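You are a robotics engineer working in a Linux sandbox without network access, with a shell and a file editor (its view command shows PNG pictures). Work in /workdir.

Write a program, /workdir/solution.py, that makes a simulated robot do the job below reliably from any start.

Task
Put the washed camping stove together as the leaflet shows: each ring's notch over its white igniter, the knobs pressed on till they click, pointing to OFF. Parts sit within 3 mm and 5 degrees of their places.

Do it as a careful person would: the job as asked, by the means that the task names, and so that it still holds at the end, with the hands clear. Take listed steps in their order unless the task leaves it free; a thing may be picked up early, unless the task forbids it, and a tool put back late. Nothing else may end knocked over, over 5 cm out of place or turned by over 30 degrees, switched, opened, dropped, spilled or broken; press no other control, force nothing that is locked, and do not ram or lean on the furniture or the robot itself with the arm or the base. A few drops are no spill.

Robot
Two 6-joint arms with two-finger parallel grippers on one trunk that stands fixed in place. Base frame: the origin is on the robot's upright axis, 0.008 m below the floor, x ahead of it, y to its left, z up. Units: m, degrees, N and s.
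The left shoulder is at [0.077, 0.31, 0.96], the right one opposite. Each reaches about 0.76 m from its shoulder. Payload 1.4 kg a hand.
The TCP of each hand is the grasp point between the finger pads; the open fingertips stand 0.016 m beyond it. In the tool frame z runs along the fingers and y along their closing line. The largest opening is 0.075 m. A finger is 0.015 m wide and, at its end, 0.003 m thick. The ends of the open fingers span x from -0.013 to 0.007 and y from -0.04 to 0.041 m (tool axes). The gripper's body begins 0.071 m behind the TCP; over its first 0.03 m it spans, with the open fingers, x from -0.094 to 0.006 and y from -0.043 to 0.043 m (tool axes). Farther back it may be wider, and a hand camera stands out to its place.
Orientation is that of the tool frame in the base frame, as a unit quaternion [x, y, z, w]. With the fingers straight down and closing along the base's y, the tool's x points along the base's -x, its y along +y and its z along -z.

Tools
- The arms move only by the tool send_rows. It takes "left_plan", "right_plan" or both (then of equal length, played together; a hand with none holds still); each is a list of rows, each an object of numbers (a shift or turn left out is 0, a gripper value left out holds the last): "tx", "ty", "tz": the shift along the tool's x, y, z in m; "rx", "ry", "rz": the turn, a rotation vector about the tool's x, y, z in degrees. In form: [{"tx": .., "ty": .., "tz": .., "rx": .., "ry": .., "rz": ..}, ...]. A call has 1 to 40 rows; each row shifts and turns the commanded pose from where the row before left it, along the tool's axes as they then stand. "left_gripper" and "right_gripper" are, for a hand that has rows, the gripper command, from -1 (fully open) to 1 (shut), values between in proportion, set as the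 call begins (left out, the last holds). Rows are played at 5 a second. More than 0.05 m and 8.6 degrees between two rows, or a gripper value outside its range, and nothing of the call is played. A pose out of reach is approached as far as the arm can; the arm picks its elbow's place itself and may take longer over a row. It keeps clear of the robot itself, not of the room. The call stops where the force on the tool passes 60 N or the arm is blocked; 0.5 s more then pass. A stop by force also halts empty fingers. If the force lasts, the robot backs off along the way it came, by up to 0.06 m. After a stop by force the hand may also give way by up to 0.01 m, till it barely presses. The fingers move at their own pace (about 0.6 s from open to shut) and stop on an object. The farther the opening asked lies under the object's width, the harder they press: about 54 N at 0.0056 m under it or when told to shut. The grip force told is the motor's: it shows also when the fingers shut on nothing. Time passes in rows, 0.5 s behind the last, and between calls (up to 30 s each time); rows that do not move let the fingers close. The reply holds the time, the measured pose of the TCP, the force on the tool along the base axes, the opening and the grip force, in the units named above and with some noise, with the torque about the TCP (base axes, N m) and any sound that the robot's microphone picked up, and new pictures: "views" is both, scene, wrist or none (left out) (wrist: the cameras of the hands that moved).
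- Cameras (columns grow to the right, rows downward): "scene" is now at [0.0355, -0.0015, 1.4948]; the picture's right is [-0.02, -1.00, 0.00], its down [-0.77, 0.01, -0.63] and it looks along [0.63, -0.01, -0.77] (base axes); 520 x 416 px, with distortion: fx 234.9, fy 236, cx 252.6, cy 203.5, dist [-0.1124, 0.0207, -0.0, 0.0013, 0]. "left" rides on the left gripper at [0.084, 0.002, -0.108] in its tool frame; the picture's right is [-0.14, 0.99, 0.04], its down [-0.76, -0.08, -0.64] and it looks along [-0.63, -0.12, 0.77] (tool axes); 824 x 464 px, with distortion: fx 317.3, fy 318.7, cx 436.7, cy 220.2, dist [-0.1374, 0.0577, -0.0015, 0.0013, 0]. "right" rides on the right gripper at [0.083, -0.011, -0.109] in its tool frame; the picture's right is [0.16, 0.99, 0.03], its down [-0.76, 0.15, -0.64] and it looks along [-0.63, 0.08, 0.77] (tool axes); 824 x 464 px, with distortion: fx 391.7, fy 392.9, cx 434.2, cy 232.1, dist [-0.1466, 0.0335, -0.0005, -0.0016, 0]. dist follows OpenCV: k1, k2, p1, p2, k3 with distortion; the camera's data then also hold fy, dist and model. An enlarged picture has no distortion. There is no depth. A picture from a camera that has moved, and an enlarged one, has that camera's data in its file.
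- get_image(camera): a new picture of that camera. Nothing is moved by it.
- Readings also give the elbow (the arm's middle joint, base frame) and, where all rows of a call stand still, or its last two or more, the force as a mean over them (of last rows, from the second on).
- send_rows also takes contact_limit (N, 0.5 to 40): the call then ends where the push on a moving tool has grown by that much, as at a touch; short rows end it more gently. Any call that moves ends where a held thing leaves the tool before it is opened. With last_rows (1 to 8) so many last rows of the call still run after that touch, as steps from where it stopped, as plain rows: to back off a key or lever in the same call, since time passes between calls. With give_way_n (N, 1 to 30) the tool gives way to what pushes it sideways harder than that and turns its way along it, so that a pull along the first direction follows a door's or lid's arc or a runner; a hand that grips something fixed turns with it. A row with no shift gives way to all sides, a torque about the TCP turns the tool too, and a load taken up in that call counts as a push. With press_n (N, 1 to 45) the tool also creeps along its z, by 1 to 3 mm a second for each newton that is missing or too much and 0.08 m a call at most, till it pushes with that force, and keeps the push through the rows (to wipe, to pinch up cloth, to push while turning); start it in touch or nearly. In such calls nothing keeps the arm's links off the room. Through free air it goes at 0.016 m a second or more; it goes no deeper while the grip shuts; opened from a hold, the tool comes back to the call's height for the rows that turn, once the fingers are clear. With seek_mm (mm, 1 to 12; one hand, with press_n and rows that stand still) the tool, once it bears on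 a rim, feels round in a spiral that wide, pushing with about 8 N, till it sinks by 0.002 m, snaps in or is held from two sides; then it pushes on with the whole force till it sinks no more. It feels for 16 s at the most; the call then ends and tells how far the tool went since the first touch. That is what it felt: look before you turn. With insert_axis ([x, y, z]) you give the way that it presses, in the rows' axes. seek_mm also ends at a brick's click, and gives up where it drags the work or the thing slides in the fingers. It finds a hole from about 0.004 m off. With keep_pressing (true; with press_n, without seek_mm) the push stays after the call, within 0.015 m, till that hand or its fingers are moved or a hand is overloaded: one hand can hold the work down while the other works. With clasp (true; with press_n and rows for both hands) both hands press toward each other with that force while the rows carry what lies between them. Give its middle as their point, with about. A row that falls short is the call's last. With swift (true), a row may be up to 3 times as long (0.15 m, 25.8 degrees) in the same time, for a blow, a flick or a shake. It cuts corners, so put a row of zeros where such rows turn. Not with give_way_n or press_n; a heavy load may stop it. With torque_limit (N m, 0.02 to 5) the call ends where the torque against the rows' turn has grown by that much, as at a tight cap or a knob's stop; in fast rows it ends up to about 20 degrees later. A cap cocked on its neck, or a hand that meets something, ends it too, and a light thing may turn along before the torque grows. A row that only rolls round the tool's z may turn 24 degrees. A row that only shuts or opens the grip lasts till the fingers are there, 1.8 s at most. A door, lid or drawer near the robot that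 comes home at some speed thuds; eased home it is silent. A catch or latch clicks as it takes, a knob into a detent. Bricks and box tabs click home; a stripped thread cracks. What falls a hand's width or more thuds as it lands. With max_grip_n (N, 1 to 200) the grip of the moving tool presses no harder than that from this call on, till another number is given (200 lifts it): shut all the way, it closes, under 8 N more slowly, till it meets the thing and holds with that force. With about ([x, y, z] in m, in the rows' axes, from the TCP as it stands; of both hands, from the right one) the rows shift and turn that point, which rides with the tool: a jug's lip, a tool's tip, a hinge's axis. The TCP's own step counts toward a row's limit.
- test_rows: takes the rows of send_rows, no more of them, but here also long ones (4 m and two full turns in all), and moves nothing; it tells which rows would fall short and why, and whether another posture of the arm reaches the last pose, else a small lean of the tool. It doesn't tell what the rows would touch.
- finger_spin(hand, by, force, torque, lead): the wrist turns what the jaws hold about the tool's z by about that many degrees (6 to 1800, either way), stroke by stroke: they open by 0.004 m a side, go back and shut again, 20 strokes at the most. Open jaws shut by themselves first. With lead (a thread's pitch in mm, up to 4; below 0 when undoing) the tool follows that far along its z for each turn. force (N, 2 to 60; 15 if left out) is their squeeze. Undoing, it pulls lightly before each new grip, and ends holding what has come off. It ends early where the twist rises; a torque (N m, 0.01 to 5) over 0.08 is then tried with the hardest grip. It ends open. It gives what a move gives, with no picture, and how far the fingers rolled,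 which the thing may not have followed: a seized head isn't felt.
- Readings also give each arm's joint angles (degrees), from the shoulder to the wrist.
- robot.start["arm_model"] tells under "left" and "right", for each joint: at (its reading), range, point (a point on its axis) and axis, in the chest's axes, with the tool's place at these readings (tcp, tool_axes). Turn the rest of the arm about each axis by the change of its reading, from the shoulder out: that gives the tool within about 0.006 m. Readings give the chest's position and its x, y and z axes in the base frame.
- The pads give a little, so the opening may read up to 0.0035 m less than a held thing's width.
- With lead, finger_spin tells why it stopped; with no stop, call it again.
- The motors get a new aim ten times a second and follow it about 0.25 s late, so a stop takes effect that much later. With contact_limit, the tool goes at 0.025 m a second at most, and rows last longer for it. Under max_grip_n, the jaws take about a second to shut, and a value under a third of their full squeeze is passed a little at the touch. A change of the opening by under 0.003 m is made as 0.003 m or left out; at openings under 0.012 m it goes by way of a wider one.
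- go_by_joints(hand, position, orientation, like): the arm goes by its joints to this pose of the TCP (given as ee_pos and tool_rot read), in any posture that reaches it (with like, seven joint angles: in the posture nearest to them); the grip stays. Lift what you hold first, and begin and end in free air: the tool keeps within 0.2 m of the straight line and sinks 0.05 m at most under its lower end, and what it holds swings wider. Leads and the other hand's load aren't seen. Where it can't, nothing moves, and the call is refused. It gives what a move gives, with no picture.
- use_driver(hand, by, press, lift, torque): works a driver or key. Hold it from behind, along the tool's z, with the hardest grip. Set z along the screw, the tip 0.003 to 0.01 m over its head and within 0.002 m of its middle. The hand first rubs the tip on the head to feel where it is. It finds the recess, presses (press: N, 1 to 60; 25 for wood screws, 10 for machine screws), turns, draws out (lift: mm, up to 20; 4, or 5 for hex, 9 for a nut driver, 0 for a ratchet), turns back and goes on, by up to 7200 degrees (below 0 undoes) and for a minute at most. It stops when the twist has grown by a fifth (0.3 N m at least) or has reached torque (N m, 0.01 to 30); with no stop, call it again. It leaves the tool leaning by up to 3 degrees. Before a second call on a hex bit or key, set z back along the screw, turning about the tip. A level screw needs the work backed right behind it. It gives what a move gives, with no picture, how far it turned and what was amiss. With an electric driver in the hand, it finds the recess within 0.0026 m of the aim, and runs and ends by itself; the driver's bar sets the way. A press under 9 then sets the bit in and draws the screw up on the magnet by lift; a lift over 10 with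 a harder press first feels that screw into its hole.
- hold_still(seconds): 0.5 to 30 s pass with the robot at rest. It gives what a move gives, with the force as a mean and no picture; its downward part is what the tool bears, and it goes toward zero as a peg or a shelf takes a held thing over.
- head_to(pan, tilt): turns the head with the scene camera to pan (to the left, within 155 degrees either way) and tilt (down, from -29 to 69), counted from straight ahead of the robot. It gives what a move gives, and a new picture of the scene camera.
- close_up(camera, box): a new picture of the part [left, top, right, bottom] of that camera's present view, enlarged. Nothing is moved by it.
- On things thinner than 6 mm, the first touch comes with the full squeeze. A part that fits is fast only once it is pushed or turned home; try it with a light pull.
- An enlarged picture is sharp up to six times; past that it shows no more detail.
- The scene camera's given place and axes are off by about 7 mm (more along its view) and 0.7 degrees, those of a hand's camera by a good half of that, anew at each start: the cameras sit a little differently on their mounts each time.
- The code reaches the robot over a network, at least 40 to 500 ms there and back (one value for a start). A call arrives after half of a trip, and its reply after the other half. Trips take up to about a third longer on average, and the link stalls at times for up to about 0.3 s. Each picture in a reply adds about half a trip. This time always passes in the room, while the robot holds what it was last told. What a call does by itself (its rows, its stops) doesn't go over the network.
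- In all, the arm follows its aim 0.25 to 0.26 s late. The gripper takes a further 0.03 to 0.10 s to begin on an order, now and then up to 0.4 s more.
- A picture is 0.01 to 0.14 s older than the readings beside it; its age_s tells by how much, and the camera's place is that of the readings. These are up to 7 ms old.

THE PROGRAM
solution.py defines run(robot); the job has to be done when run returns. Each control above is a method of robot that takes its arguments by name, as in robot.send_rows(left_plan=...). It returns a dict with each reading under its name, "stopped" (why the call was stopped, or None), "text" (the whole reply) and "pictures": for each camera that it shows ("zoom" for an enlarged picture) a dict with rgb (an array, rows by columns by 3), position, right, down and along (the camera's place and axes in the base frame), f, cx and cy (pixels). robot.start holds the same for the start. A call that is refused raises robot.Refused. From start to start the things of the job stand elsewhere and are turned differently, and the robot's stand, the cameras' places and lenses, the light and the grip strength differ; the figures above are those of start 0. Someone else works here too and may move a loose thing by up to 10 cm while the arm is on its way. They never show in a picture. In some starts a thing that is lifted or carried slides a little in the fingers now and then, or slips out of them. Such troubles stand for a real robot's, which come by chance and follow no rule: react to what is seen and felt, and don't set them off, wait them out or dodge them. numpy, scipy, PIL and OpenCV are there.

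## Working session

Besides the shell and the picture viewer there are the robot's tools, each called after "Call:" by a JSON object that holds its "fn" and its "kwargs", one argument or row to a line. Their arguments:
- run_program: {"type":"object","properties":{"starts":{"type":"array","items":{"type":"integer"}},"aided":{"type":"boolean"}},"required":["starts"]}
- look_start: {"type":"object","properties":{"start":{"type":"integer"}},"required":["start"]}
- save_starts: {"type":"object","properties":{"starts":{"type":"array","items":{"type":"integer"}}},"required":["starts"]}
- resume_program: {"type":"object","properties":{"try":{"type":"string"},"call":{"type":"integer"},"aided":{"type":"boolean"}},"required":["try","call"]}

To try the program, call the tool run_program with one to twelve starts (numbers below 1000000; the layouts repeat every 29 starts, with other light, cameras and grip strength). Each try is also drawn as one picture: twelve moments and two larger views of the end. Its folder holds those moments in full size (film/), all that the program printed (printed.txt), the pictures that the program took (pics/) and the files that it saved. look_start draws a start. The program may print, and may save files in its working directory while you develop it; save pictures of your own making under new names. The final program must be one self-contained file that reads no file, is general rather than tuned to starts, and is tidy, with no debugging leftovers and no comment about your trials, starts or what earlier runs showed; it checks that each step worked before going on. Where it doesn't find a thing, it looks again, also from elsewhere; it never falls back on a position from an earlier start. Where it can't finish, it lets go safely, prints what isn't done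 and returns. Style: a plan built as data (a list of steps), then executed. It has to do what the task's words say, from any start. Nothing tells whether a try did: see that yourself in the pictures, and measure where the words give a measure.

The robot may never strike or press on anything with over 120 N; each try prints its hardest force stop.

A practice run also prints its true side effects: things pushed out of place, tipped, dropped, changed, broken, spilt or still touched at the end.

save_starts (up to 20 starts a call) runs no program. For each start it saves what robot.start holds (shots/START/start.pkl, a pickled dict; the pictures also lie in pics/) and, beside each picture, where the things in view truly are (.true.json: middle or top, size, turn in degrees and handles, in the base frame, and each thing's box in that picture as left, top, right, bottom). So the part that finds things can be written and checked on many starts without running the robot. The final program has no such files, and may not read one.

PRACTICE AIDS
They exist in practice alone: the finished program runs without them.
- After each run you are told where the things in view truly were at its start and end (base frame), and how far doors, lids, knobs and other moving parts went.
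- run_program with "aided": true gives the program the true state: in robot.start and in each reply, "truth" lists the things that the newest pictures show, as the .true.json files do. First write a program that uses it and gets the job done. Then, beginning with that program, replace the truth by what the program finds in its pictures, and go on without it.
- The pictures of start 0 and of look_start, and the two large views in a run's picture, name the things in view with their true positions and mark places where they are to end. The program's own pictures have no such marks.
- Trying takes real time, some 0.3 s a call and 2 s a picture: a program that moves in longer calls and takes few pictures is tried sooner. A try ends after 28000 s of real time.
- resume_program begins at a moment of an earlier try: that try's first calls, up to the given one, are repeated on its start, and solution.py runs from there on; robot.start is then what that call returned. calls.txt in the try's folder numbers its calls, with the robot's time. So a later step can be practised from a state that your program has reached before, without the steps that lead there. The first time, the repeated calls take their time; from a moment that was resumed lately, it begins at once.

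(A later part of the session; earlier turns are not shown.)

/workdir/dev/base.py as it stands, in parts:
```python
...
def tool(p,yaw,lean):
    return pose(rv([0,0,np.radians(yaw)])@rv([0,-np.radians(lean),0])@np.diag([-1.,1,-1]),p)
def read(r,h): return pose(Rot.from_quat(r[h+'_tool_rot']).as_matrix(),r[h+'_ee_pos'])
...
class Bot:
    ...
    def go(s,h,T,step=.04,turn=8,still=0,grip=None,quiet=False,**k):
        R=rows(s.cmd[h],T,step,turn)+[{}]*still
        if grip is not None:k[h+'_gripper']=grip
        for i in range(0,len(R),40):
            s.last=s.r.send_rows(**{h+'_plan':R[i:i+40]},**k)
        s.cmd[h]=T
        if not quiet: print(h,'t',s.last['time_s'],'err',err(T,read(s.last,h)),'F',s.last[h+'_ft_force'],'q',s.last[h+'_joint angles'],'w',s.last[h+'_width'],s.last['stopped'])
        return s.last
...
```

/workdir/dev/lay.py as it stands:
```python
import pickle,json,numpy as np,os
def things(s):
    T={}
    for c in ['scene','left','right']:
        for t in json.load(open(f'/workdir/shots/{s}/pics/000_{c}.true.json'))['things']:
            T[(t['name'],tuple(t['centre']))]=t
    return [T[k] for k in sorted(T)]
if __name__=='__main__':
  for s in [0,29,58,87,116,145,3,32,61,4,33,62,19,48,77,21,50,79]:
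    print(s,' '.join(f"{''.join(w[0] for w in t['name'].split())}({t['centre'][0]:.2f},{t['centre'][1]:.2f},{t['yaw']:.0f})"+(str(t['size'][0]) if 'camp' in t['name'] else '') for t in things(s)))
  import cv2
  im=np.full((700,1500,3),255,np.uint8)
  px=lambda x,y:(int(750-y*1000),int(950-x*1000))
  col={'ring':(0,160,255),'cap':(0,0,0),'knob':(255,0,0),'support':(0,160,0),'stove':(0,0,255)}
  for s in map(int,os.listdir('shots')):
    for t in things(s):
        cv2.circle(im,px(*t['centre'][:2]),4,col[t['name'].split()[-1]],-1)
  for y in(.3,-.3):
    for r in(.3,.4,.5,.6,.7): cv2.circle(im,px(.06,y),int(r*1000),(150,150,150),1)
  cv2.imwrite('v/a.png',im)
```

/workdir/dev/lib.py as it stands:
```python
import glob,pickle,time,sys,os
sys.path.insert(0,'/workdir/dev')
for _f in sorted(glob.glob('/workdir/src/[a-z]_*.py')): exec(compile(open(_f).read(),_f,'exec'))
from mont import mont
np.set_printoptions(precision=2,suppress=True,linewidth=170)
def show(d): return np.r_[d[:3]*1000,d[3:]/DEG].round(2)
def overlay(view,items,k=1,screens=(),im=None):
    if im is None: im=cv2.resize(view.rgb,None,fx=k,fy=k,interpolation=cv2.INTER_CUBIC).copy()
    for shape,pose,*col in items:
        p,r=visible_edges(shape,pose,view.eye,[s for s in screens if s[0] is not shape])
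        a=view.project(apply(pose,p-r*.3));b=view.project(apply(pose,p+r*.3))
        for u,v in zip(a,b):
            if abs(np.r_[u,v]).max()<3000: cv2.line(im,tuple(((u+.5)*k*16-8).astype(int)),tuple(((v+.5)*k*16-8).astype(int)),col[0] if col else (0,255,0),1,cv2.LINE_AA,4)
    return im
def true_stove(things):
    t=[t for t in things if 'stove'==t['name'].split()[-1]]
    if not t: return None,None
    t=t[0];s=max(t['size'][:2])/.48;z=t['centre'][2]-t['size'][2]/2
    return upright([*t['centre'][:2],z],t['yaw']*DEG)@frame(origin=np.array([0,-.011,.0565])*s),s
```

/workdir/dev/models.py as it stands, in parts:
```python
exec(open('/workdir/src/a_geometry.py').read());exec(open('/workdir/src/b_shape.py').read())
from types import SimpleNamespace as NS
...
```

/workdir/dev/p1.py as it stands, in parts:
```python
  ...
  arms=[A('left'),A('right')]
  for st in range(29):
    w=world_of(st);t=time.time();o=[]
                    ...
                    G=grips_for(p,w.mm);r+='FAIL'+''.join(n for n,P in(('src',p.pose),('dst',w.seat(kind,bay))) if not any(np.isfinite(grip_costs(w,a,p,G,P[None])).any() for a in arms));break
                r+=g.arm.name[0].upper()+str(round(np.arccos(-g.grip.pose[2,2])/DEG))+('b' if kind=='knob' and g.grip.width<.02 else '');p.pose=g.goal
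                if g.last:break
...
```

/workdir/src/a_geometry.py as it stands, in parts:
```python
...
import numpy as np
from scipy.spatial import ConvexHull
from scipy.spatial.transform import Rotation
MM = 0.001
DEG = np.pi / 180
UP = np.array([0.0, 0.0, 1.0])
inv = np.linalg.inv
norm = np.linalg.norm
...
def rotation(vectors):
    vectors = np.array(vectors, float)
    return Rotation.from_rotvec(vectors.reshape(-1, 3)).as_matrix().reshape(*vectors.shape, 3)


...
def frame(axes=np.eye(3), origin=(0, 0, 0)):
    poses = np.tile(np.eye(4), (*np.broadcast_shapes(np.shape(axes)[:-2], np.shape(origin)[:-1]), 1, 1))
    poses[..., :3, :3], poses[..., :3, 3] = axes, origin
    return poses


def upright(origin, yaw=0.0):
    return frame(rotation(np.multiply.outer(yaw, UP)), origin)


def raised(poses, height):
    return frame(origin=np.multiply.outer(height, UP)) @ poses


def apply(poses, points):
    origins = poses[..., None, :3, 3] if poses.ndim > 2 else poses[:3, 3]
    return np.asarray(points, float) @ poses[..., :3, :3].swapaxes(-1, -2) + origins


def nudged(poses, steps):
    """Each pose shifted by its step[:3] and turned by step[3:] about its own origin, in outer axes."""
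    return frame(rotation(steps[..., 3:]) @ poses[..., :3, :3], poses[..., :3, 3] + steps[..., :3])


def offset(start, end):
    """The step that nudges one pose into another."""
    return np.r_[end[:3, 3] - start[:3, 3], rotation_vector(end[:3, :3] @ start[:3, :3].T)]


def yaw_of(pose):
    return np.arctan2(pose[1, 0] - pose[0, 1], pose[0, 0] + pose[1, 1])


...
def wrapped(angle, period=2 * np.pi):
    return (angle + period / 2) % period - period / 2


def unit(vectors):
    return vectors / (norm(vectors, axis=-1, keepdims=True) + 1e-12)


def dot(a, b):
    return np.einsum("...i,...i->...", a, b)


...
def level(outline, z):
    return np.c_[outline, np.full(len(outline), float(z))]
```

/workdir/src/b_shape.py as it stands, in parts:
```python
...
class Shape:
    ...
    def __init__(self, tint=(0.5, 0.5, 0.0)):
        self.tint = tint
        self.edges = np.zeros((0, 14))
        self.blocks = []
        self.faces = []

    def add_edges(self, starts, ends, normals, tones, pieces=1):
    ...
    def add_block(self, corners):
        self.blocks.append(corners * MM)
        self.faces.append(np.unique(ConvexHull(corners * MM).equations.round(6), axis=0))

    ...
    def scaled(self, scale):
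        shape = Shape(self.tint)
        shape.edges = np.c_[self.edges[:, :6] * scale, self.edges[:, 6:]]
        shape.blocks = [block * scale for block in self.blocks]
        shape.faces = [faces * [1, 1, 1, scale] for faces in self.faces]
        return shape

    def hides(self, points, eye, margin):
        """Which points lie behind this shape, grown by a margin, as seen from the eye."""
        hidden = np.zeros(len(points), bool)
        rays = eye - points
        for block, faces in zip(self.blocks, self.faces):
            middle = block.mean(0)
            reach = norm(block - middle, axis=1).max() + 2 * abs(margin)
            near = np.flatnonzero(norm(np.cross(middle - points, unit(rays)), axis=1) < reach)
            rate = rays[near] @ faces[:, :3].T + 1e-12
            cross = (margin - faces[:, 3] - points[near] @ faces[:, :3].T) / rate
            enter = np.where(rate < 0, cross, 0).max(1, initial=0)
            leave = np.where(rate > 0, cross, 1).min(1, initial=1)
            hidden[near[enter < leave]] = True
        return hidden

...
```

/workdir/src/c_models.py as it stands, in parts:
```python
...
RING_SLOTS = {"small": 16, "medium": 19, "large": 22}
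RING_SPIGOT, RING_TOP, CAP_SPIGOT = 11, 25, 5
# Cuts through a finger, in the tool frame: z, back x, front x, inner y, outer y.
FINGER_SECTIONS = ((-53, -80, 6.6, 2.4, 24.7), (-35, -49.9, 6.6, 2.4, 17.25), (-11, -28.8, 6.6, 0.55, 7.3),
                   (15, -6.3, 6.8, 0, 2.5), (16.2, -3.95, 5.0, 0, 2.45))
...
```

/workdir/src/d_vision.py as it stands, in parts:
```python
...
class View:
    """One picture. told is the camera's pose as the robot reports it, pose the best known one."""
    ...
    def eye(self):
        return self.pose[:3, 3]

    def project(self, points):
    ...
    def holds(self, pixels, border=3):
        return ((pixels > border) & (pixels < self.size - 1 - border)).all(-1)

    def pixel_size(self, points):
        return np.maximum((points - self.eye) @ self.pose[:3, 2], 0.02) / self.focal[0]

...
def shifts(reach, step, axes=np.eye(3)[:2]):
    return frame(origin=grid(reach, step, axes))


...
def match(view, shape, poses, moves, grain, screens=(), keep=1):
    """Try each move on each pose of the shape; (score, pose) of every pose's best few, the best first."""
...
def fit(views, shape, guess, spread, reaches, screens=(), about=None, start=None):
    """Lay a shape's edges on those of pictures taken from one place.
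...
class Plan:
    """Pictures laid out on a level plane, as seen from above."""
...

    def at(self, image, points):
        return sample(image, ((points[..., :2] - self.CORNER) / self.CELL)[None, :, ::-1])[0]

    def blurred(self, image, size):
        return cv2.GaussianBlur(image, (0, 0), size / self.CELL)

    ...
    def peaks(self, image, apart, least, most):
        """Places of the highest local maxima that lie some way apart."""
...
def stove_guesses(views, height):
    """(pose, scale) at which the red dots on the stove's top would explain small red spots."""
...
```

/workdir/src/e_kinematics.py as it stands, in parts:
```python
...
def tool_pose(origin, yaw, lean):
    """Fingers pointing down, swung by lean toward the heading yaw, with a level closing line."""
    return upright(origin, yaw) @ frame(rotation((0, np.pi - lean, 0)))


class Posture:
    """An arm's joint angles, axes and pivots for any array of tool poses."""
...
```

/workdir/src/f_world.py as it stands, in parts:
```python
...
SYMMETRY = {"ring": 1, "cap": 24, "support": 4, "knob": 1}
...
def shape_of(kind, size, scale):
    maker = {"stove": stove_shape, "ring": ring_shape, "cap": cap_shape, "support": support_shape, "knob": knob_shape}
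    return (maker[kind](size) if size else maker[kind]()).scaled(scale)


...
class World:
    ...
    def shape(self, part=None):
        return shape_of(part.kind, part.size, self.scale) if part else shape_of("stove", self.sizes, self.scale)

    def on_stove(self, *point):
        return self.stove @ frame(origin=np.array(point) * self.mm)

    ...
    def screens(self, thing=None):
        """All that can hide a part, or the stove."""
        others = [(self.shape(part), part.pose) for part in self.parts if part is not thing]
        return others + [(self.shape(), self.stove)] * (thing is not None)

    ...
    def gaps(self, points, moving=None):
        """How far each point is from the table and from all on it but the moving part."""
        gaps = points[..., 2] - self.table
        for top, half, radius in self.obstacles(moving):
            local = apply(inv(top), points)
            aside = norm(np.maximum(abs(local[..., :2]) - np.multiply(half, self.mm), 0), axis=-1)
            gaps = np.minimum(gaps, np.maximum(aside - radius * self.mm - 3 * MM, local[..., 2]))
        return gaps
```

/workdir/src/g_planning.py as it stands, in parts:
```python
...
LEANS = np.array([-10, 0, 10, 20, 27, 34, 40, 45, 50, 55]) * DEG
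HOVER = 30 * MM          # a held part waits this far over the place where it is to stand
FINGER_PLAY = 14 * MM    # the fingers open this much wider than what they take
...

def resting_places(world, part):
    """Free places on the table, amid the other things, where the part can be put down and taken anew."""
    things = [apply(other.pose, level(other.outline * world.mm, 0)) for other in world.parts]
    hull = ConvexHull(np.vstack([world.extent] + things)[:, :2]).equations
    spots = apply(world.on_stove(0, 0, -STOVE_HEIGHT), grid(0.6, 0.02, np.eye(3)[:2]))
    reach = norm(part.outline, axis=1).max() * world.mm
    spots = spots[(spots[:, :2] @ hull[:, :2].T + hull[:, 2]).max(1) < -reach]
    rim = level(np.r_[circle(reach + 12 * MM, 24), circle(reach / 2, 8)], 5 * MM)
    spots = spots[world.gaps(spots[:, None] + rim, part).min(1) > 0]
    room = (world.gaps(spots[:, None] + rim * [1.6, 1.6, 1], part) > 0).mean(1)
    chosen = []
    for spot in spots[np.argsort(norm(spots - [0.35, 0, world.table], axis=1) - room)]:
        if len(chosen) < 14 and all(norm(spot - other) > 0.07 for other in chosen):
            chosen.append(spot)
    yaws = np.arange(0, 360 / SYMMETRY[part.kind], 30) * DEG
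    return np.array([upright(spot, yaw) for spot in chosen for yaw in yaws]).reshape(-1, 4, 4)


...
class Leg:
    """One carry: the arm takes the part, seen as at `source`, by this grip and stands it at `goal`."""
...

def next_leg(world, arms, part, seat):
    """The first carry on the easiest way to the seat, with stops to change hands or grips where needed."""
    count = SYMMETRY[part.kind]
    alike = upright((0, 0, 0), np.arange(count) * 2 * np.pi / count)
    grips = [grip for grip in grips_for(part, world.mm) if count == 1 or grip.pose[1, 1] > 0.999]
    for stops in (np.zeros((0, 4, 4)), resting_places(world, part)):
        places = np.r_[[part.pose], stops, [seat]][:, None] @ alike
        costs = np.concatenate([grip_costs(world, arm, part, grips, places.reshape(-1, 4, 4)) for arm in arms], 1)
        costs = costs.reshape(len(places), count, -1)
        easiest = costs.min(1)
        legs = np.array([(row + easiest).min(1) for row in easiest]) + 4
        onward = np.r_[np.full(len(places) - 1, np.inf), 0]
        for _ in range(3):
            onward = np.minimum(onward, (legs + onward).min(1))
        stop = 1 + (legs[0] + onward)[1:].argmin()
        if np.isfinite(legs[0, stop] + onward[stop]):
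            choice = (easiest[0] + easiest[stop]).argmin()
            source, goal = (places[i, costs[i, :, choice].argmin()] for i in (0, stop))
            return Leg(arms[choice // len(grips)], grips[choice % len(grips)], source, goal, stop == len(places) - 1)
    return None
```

View /workdir/v/a.png

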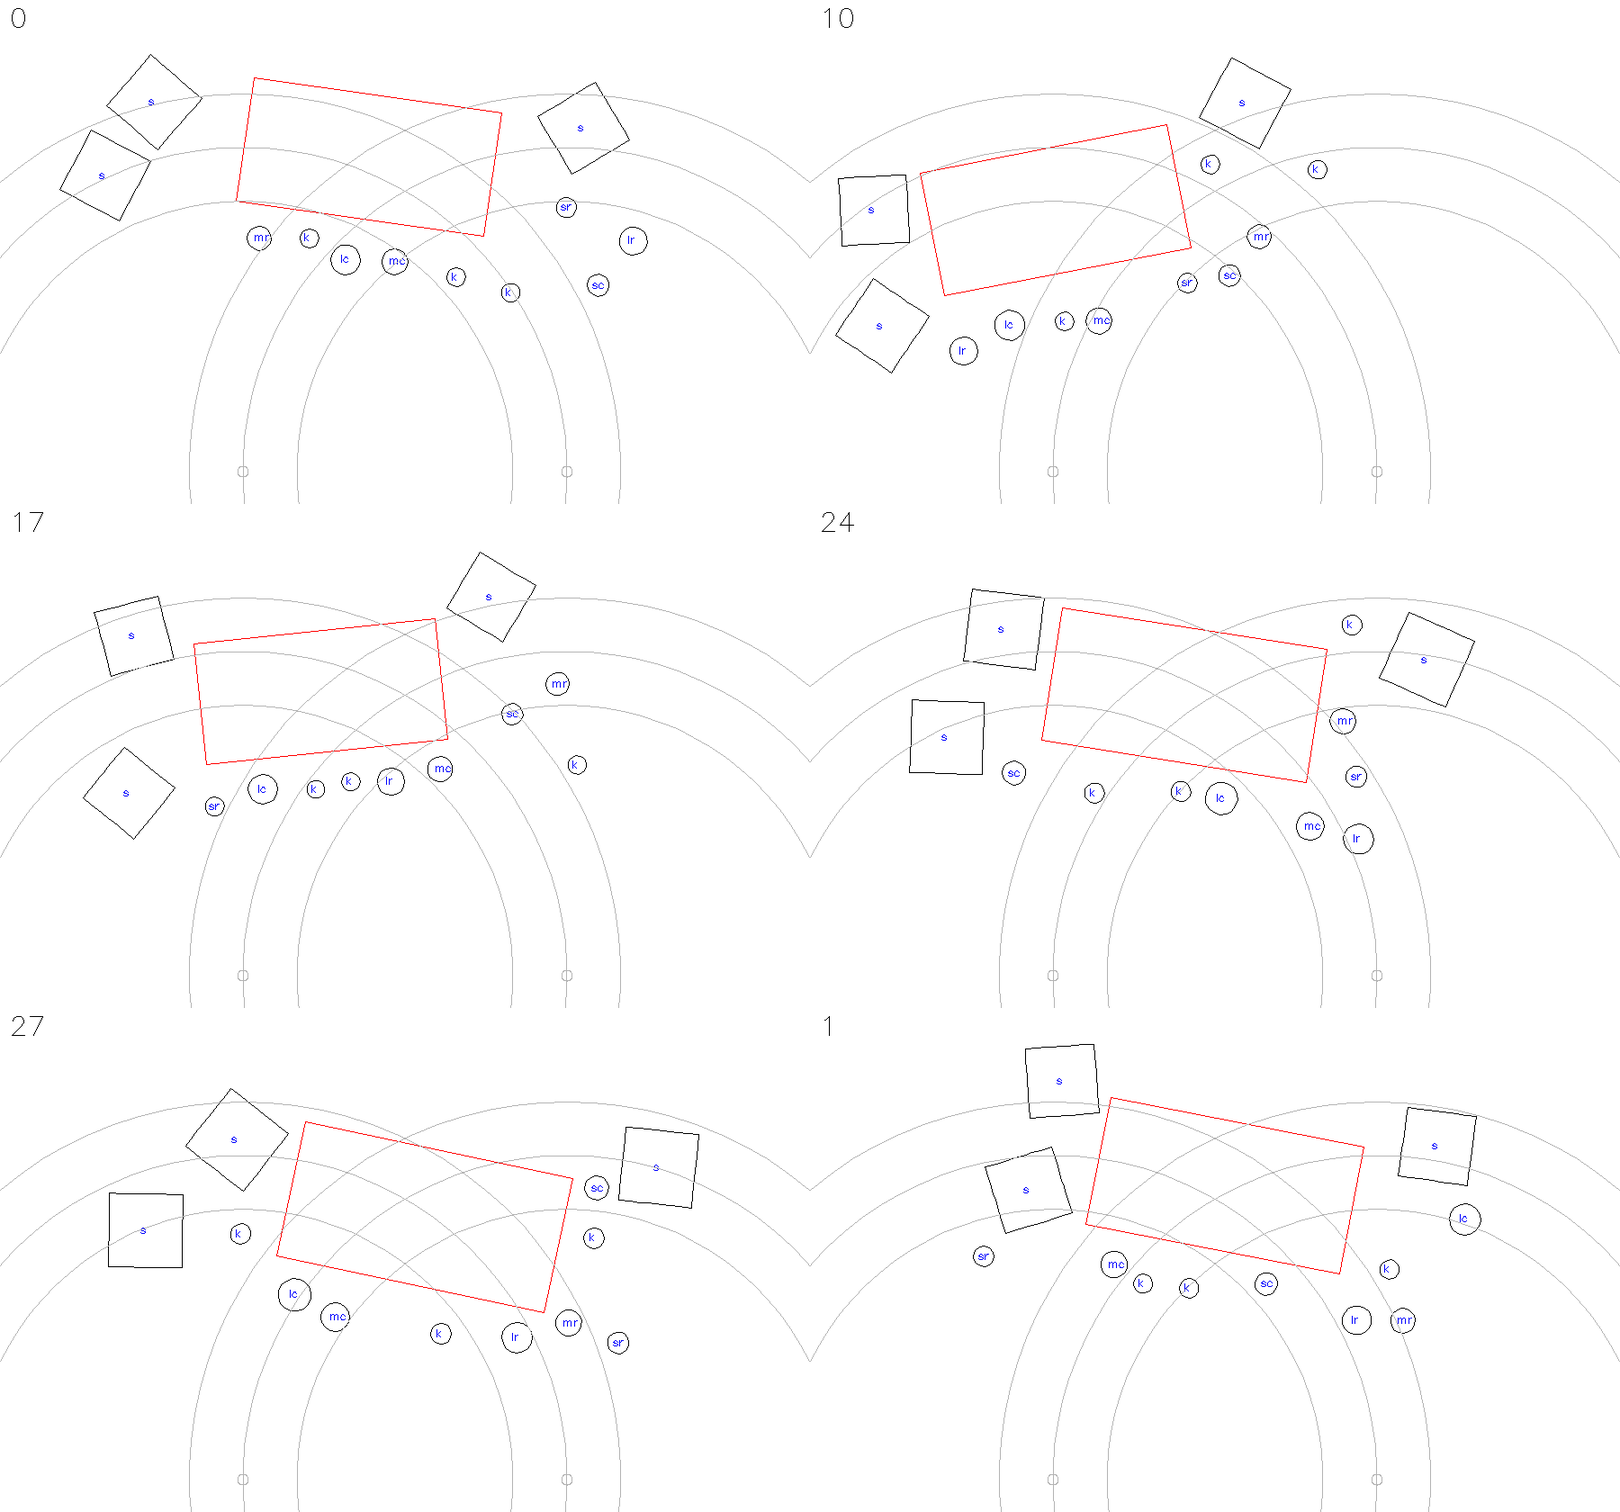

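```bash
cd /workdir && python - <<'EOF'
s=open('src/g_planning.py').read()
a=s.index('LEANS =');b=s.index('def resting_places')
s=s[:a]+'''LEANS = np.array([-10, 0, 10, 15, 20, 27, 34, 40, 45, 50, 55]) * DEG
HOVER = 30 * MM          # a held part waits this far over the place where it is to stand


@dataclass
class Grip:
    pose: np.ndarray         # of the tool, in the part's frame
    width: float
    opening: float
    cost: float


def grips_for(part, mm):
    """Every way to pinch an upright part, up to its symmetry."""
    around = np.arange(24) * 15
    # headings, distance short of the part's axis, height of the fingertips, width, cost
    styles = {"ring": [(around[abs(wrapped(around, 180)) >= 30], 0, RING_SPIGOT + 3, 2 * part.radius, 0)],
              "cap": [([0], 0, 2, 2 * part.radius, 0)],
              "knob": [([90, 270], 0, 14.5, 11.4, 0), (around, 0, 2.5, 2 * part.radius, 1.5)],
              "support": [([0], short, 31, 7.5, cost) for short, cost in ((41, 0), (50, 0.4), (POST, 0.8))]}
    grips = []
    for (headings, short, height, width, cost), lean in itertools.product(styles[part.kind], LEANS):
        lowest = np.array([6.8 if lean >= 0 else -5.0, 0, 15.7]) * MM
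        behind = 6 * MM * (np.cos(2 * lean) if lean >= 0 else -1)
        pose = tool_pose((-short * mm - behind, 0, height * mm), 0, lean) @ frame(origin=-lowest)
        cost += ((lean - 10 * DEG) / (30 * DEG)) ** 2
        grips += [Grip(upright((0, 0, 0), heading * DEG) @ pose, width * mm, width * mm + play * MM, cost + tight)
                  for heading in headings for play, tight in ((12, 0), (5, 2))]
    return grips


@functools.lru_cache(maxsize=None)
def hand_balls(opening):
    """Middles and radii of balls that stand for the fingers, the gripper's body and the camera."""
    sections, half, balls = np.array(FINGER_SECTIONS), opening / MM / 2, []
    for z in (15.7, 7, -2, -11, -19, -27, -35, -44, -53, -66):
        _, back, front, inner, outer = (np.interp(z, sections[:, 0], column) for column in sections.T)
        balls += [(x, side * (half + y), z, (15.7 - z) / 25)
                  for x, y in ((back, outer), (front, inner), (front, outer)) for side in (1, -1)]
    balls += [(x, y, z, 16) for x in (-84, -4) for y in (-33, 0, 33) for z in (-72, -100)]
    balls += [(45, 0, -125, 18), (90, 0, -117, 27)]
    balls = np.array(balls) * MM
    return balls[:, :3], balls[:, 3]


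def hand_gaps(world, poses, opening, moving=None):
    middles, radii = hand_balls(round(opening, 3))
    return (world.gaps(apply(poses, middles), moving) - radii).min(-1)


def grip_costs(world, arm, part, grips, places):
    """For the part at each place and each grip, how awkward that is for the arm; inf if it can't be done."""
    poses = places[..., None, :, :] @ np.array([grip.pose for grip in grips])
    openings = np.array([grip.opening for grip in grips])
    costs = np.full(poses.shape[:-2], np.inf)
    hopeful = Posture(arm.side, poses).leeway > 0
    for opening in set(openings):
        chosen = hopeful & (openings == opening)
        if chosen.any():
            tools = poses[chosen]
            leeway = np.minimum(arm.leeway(tools), arm.leeway(raised(tools, HOVER)))
            gap, gap_above = (hand_gaps(world, raised(tools, lift), opening, part) for lift in (0, 10 * MM))
            awkward = np.exp(-abs(leeway) / (6 * DEG)) + 2 * np.exp(-abs(gap_above) / (4 * MM))
            costs[chosen] = np.where((leeway > 0) & (gap > 0), awkward, np.inf)
    return costs + [grip.cost for grip in grips]


def swung_places(world, part):
    """(cost, place) of a pan support that closing fingers would swing round one of its posts."""
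    post, options = frame(origin=(-POST * world.mm, 0, 0)), []
    for quarter, swing in itertools.product(range(4), (-35, -25, -15, 15, 25, 35)):
        place = part.pose @ upright((0, 0, 0), quarter * np.pi / 2) @ post @ upright((0, 0, 0), swing * DEG) @ inv(post)
        if world.gaps(apply(place, level(part.outline, 5) * world.mm), part).min() > 0:
            options.append((6 + abs(swing) / 10, place))
    return options


'''+s[b:]
a=s.index('def next_leg')
s=s[:a]+'''def next_leg(world, arms, part, seat):
    """The first carry on the easiest way to the seat, with stops to change hands or grips where needed."""
    grips, count = grips_for(part, world.mm), SYMMETRY[part.kind]
    alike = upright((0, 0, 0), np.arange(count) * 2 * np.pi / count)

    def costs_at(places):
        return np.concatenate([grip_costs(world, arm, part, grips, places) for arm in arms], -1)

    options = [(0, part.pose @ turn) for turn in alike] + (swung_places(world, part) if part.kind == "support" else [])
    extra, sources = map(np.array, zip(*options))
    taking = costs_at(sources) + extra[:, None]
    goals = [seat @ alike]
    standing = [costs_at(goals[0])]
    if (taking.min(0) + standing[0].min(0)).min() > STOP_COST + 2:
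        goals += [place @ alike for place in resting_places(world, part)]
        standing += [costs_at(places) for places in goals[1:]]
    easiest = np.min(standing, 1)
    between = np.array([(row + easiest).min(1) for row in easiest]) + STOP_COST
    onward = np.r_[0, np.full(len(goals) - 1, np.inf)]
    for _ in range(3):
        onward = np.minimum(onward, (between + onward).min(1))
    totals = taking.min(0) + easiest + onward[:, None]
    stop, choice = np.unravel_index(totals.argmin(), totals.shape)
    if np.isinf(totals[stop, choice]):
        return None
    return Leg(arms[choice // len(grips)], grips[choice % len(grips)], sources[taking[:, choice].argmin()],
               goals[stop][standing[stop][:, choice].argmin()], stop == 0)
'''
s=s.replace("HOVER = 30 * MM ","STOP_COST = 4            # of putting a part down on its way, against the awkwardness of a grip\nHOVER = 30 * MM ")
open('src/g_planning.py','w').write(s)
s=open('src/c_models.py').read()
s=s.replace("RING_SPIGOT, RING_TOP, CAP_SPIGOT = 11, 25, 5","RING_SPIGOT, RING_TOP, CAP_SPIGOT, POST = 11, 25, 5, 59");open('src/c_models.py','w').write(s)
s=open('src/f_world.py').read().replace("- 3 * MM","- 2 * MM");open('src/f_world.py','w').write(s)
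s=open('dev/p1.py').read()
s=s.replace(";p.pose=g.goal","+('t' if g.grip.opening-g.grip.width<.008 else '')+('~%d'%round(wrapped(yaw_of(g.source)-yaw_of(p.pose),np.pi/2)/DEG) if norm(g.source[:3,3]-p.pose[:3,3])>.001 else '');p.pose=g.goal").replace("in range(29)","in map(int,sys.argv[1:])")
open('dev/p1.py','w').write(s)
EOF
cd dev && OMP_NUM_THREADS=1 python p1.py 0 1 6 10 17 24 27
```

```text
0 r2:R10R40 r0:L45 r1:R10L45 c1:R10L45 c0:L45 c2:R40 s0:L34 s2:R40 s1:L50~-15 k2:R20b k1:L27 k0:L20 12
1 r0:R10L40 r2:R27 r1:L45 c1:R40 c0:L40 c2:R27 s0:L34 s2:R27 s1:L55 k1:R10bL27b k0:L15b k2:R10b 17
6 r2:R34 r1:R15L40 r0:R10L34 c1:L40 c0:R10L40 c2:L10R34 s0:L27 s2:R40 s1:L55 k2:R10 k0:L15b k1:L15b 15
10 r2:L27 r1:L15 r0:L27 c2:L27 c0:L15 c1:L15 s0:L10 s1:L27 s2:R55~35 k1:L10b k2:R27bL10b k0:R40L10b 20
17 r1:L10L27 r2:R45 r0:R20L20 c2:L45 c0:L20 c1:R10L27 s0:L15 s1:L34 s2:R55~-25 k1:L10b k2:R27b k0:R10bL10b 23
24 r2:R27 r1:R45 r0:R10L34 c0:L34 c2:R27 c1:L34 s0:L20 s2:R20 s1:L34 k0:L10b k1:L15b k2:FAILsrc 18
27 r1:R27 r2:R15 r0:R10L34 c0:L34 c2:R34 c1:R45t s0:L20 s2:R27 s1:L40 k1:L15b k2:R20 k0:L10 8
```

```bash
cd /workdir && python - <<'EOF'
s=open('src/g_planning.py').read()
s=s.replace("balls += [(45, 0, -125, 18), (90, 0, -117, 27)]","balls += [(45, 0, -125, 18), (88, 0, -113, 20), (99, 0, -127, 20)]")
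s+='''

def sweep(side, start, goal):
    """Closely spaced tool poses that swing round the shoulder from one pose to another."""
    ends, shoulder = np.array([start, goal]), SHOULDER * [1, side, 0]
    swings = Posture(side, ends).angles[:, 0]
    local = inv(upright(shoulder, swings)) @ ends
    headings = np.arctan2(-local[:, 0, 1], local[:, 1, 1])
    leans = inv(upright(local[:, :3, 3], headings)) @ local
    values = np.c_[swings, headings, local[:, :3, 3], [np.zeros(6), offset(*leans)]]
    turn = abs(np.diff(swings + headings)[0]) + norm(values[1, 5:])
    values = np.linspace(*values, 2 + int(max(norm(goal[:3, 3] - start[:3, 3]) / 0.025, turn / (7 * DEG))))
    return upright(shoulder, values[:, 0]) @ upright(values[:, 2:5], values[:, 1]) @ nudged(leans[0], values[:, 5:])


def clear_path(world, arm, goal, opening):
    """A way for the hand and what it holds, no higher than the things below it call for."""
    path = sweep(arm.side, arm.pose, goal)
    inward = unit((SHOULDER * [1, arm.side, 0] - path[:, :3, 3]) * [1, 1, 0])
    lifts, pulls = np.arange(25) * 0.01, np.arange(16) * 0.008
    poses = frame(origin=lifts[:, None, None, None] * UP + pulls[:, None, None] * inward) @ path
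    leeway = np.minimum(Posture(arm.side, poses).leeway, 0)
    poses = np.take_along_axis(poses, leeway.argmax(1)[:, None, :, None, None], 1)[:, 0]
    gaps = hand_gaps(world, poses, opening, arm.load)
    if arm.load:
        foot = level(np.r_[arm.load.outline, arm.load.outline / 2], 0) * world.mm
        gaps = np.minimum(gaps, world.gaps(apply(poses @ arm.hold, foot), arm.load).min(-1))
    steps = np.arange(len(path)) * 6 * MM
    wanted = np.minimum(np.minimum(gaps[0, 0] + steps, gaps[0, -1] + steps[::-1]), 0.02 if arm.load else 0.035)
    needed = lifts[np.minimum(gaps, wanted).argmax(0)]
    tops = maximum_filter1d(np.where(needed > 0, path[:, 2, 3] + needed, 0), 3)
    tops = np.minimum(np.maximum.accumulate(tops), np.maximum.accumulate(tops[::-1])[::-1])
    chosen = np.clip(np.round((tops - path[:, 2, 3]) / lifts[1]), 0, len(lifts) - 1).astype(int)
    return np.r_[poses[chosen, np.arange(len(path))], [goal]]
'''
open('src/g_planning.py','w').write(s)
s=open('src/a_geometry.py').read().replace("from scipy.spatial import","from scipy.ndimage import maximum_filter1d\nfrom scipy.spatial import");open('src/a_geometry.py','w').write(s)
s=open('src/b_shape.py').read()
s=s.replace('''        for block, faces in zip(self.blocks, self.faces):
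            middle = block.mean(0)
            reach = norm(block - middle, axis=1).max() + 2 * abs(margin)
            near = np.flatnonzero(norm(np.cross(middle - points, unit(rays)), axis=1) < reach)
''','''        sights = eye - self.balls[:, :3]
        passing = dot(sights, sights) - (unit(rays) @ sights.T) ** 2 < (self.balls[:, 3] + 2 * abs(margin)) ** 2
        for block in np.flatnonzero(passing.any(0)):
            near, faces = np.flatnonzero(passing[:, block]), self.faces[block]
''')
s=s.replace('''        self.blocks = []
        self.faces = []
''','''        self.faces = []                  # the planes of each block
        self.balls = np.zeros((0, 4))    # and a ball round it
''').replace('''        self.blocks.append(corners * MM)
''','''        middle = corners.mean(0)
        self.balls = np.r_[self.balls, [np.r_[middle, norm(corners - middle, axis=1).max()] * MM]]
''').replace("shape.blocks = [block * scale for block in self.blocks]","shape.balls = self.balls * scale")
open('src/b_shape.py','w').write(s)
EOF
cat > src/h_survey.py <<'EOF'
# ---------------------------------------------------------------- looking over the table

def take_picture(robot, camera, box=None):
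    if box is None:
        return View(robot.get_image(camera=camera)["pictures"][camera])
    return View(robot.close_up(camera=camera, box=[int(edge) for edge in box])["pictures"]["zoom"])


def box_round(view, pixel, zoom):
    size = np.round(view.size / zoom)
    corner = np.round(np.clip(pixel - size / 2, 0, view.size - size))
    return np.r_[corner, corner + size]


def spun(pose, degrees):
    return pose @ upright((0, 0, 0), np.asarray(degrees) * DEG)


class Head:
    """The scene camera, with the pictures of its latest look."""

    def __init__(self, robot):
        self.robot, self.aim = robot, None
        self.tilt_error = np.eye(4)
        self.views, self.details = [], []

    def picture(self, box=None):
        view = take_picture(self.robot, "scene", box)
        view.pose = view.told @ self.tilt_error
        return view

    def look(self, aim, height):
        """One whole picture, and three enlarged ones along the band that the arms can reach."""
        if aim != self.aim:
            self.robot.head_to(pan=aim[0], tilt=aim[1])
            self.aim = aim
        whole = self.picture()
        row = whole.project(apply(upright((0, 0, height), aim[0] * DEG), (0.52, 0, 0)))[1]
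        self.views = [whole] + [self.picture(box_round(whole, (column, row), 2.7))
                                for column in np.linspace(0, whole.size[0], 3)]
        self.details = []

    def best_view(self, point):
        """The enlarged picture that has the point farthest from its border, else the whole one."""
        def room(view):
            pixel = view.project(point)
            return 20 if view is self.views[0] else min(*pixel, *(view.size - pixel))
        return max(self.views, key=room)

    def detail(self, point, radius, zoom=6):
        for view in self.details:
            if view.holds(view.project(point), radius / view.pixel_size(point)):
                return view
        self.details.append(self.picture(box_round(self.views[0], self.views[0].project(point), zoom)))
        return self.details[-1]


def find_stove(head, height):
    """The world with just the stove in it, if the head's latest look shows it."""
    spread, found = [0.02] * 3 + [0.02, 0.02, 0.1], []
    for pose, scale in stove_guesses(head.views, height):
        for sizes in itertools.permutations(RING_RADIUS):
            result = fit(head.views[1:], shape_of("stove", sizes, scale), pose, spread, np.array([6, 4, 2, 2]) * MM)
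            found.append((result.share * (result.count > 150), World(result.pose, scale, sizes)))
        if max(share for share, _ in found) > 0.8:
            break
    share, world = max(found, key=lambda pair: pair[0], default=(0, None))
    if share < 0.6:
        return None
    views = [head.detail(world.on_stove(x, 0, 0)[:3, 3], 0.1, 4.5) for x in (-120, 120)]
    world.stove = fit(views, world.shape(), world.stove, spread, np.array([3, 2, 1]) * MM).pose
    return world


def part_spots(views, height, mm):
    """Where on a level plane things stand out from their ground: poses of square frames, places of blobs."""
    plan = Plan(views, height + 6 * mm)
    ground = cv2.medianBlur(plan.rgb.astype(np.uint8), int(0.14 / plan.CELL) | 1).astype(np.float32)
    odd = np.minimum(norm(plan.rgb - ground, axis=2) / (norm(ground, axis=2) + 30), 0.6)
    dark = np.clip(1 - (plan.rgb.sum(2) + 30) / (ground.sum(2) + 30), 0, 0.6)
    cells = (np.dstack(np.indices((141, 141))) - 70) * plan.CELL / mm
    yaws, squares = np.arange(0, 90, 4) * DEG, []
    for yaw in yaws:
        ring = abs(abs(cells @ rotation(UP * yaw)[:2, :2]).max(2) - 61)
        bars, beside = ring < 4, (ring > 7) & (ring < 14)
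        squares.append(cv2.filter2D(dark, -1, (bars / bars.sum() - beside / beside.sum()).astype(np.float32)))
    best_yaw = yaws[np.argmax(squares, 0)]
    frames = [upright([*point[:2], height], best_yaw[plan.cell(point)])
              for point in plan.peaks(np.max(squares, 0), 0.05, 0.15, 10)]
    blobs = plan.peaks(plan.blurred(odd, 11 * mm) - plan.blurred(odd, 25 * mm), 0.02, 0.035, 120)
    return frames, [np.array([*point[:2], height]) for point in blobs]


def fit_standing(world, views, part, guess, shift, turn, reaches):
    """Fit a part that stands upright on something level."""
    spread = [shift, shift, 1.0 * MM, 0.3 * DEG, 0.3 * DEG, 1e-5 if part.kind == "cap" else turn]
    return fit(views, world.shape(part), guess, spread, np.array(reaches) * MM, world.screens(part))


def find_parts(head, world, wanted):
    """Add to the world those of the wanted parts that the head's latest look shows."""
    first_yaws = {"ring": np.arange(0, 20, 5), "cap": [0], "knob": np.arange(0, 360, 20), "support": [-3, 0, 3]}
    frames, blobs = part_spots(head.views, world.table, world.mm)
    for spots, supports in ((frames, True), ([upright(blob) for blob in blobs], False)):
        types = {str(part): part for part in wanted if (part.kind == "support") == supports}
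        found = []
        for spot in spots:
            point, scores = spot[:3, 3] + UP * 6 * world.mm, []
            view = head.best_view(point)
            if world.gaps(point) < 4 * world.mm:
                continue
            for part in types.values():
                matches = match(view, world.shape(part), spun(spot, first_yaws[part.kind]), shifts(12 * MM, 1.5 * MM),
                                1 * MM, world.screens(part))
                scores += [(score, pose, part) for score, pose in matches[:1]]
            found += [max(scores, key=lambda entry: entry[0])] if scores else []
        yield found
EOF
python - <<'EOF'
s=open('/workdir/src/d_vision.py').read()
s=s.replace('''    def at(self, image, points):''','''    def cell(self, point):
        return tuple(np.round((point[:2] - self.CORNER) / self.CELL).astype(int))

    def at(self, image, points):''')
open('/workdir/src/d_vision.py','w').write(s)
EOF
cat > solution.py <<'EOF'
import sys; sys.path.insert(0,'/workdir/dev')
from lib import *
from base import Bot,tool
class Rec:
    def __init__(s,r): s.r=r;s.log=[]
    def __getattr__(s,n):
        f=getattr(s.r,n)
        if not callable(f) or n=='Refused': return f
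        def g(**k):
            o=f(**k);s.log.append((n,k,o));return o
        return g
def run(robot):
    b=Bot(robot);r=Rec(robot)
    b.go('right',tool([.145,-.535,1.02],-70,0),quiet=True);b.go('left',tool([.145,.535,1.02],70,0),quiet=True)
    h=Head(r);h.look((5,56),.75);t=time.time();w=find_stove(h,.795);T=r.log[1][2]['truth'];W,s=true_stove(T)
    print(w.sizes,round(w.scale/s,3),show(offset(W,w.stove)),round(time.time()-t))
    h.details=[]
    for t in T:
        if t['name'].split()[-1] in('ring','knob','cap'): h.detail(np.array(t['centre']),.05)
        if 'leaflet' in t['name']: h.picture(box_round(h.views[0],h.views[0].project(np.array(t['centre'])),4.2));leaf=r.log[-1][2]['pictures']['zoom']['rgb']
    cv2.imwrite('leaf.png',leaf[...,::-1]);pickle.dump(r.log,open('log.pkl','wb'))
EOF
```

```text
(no output)
```

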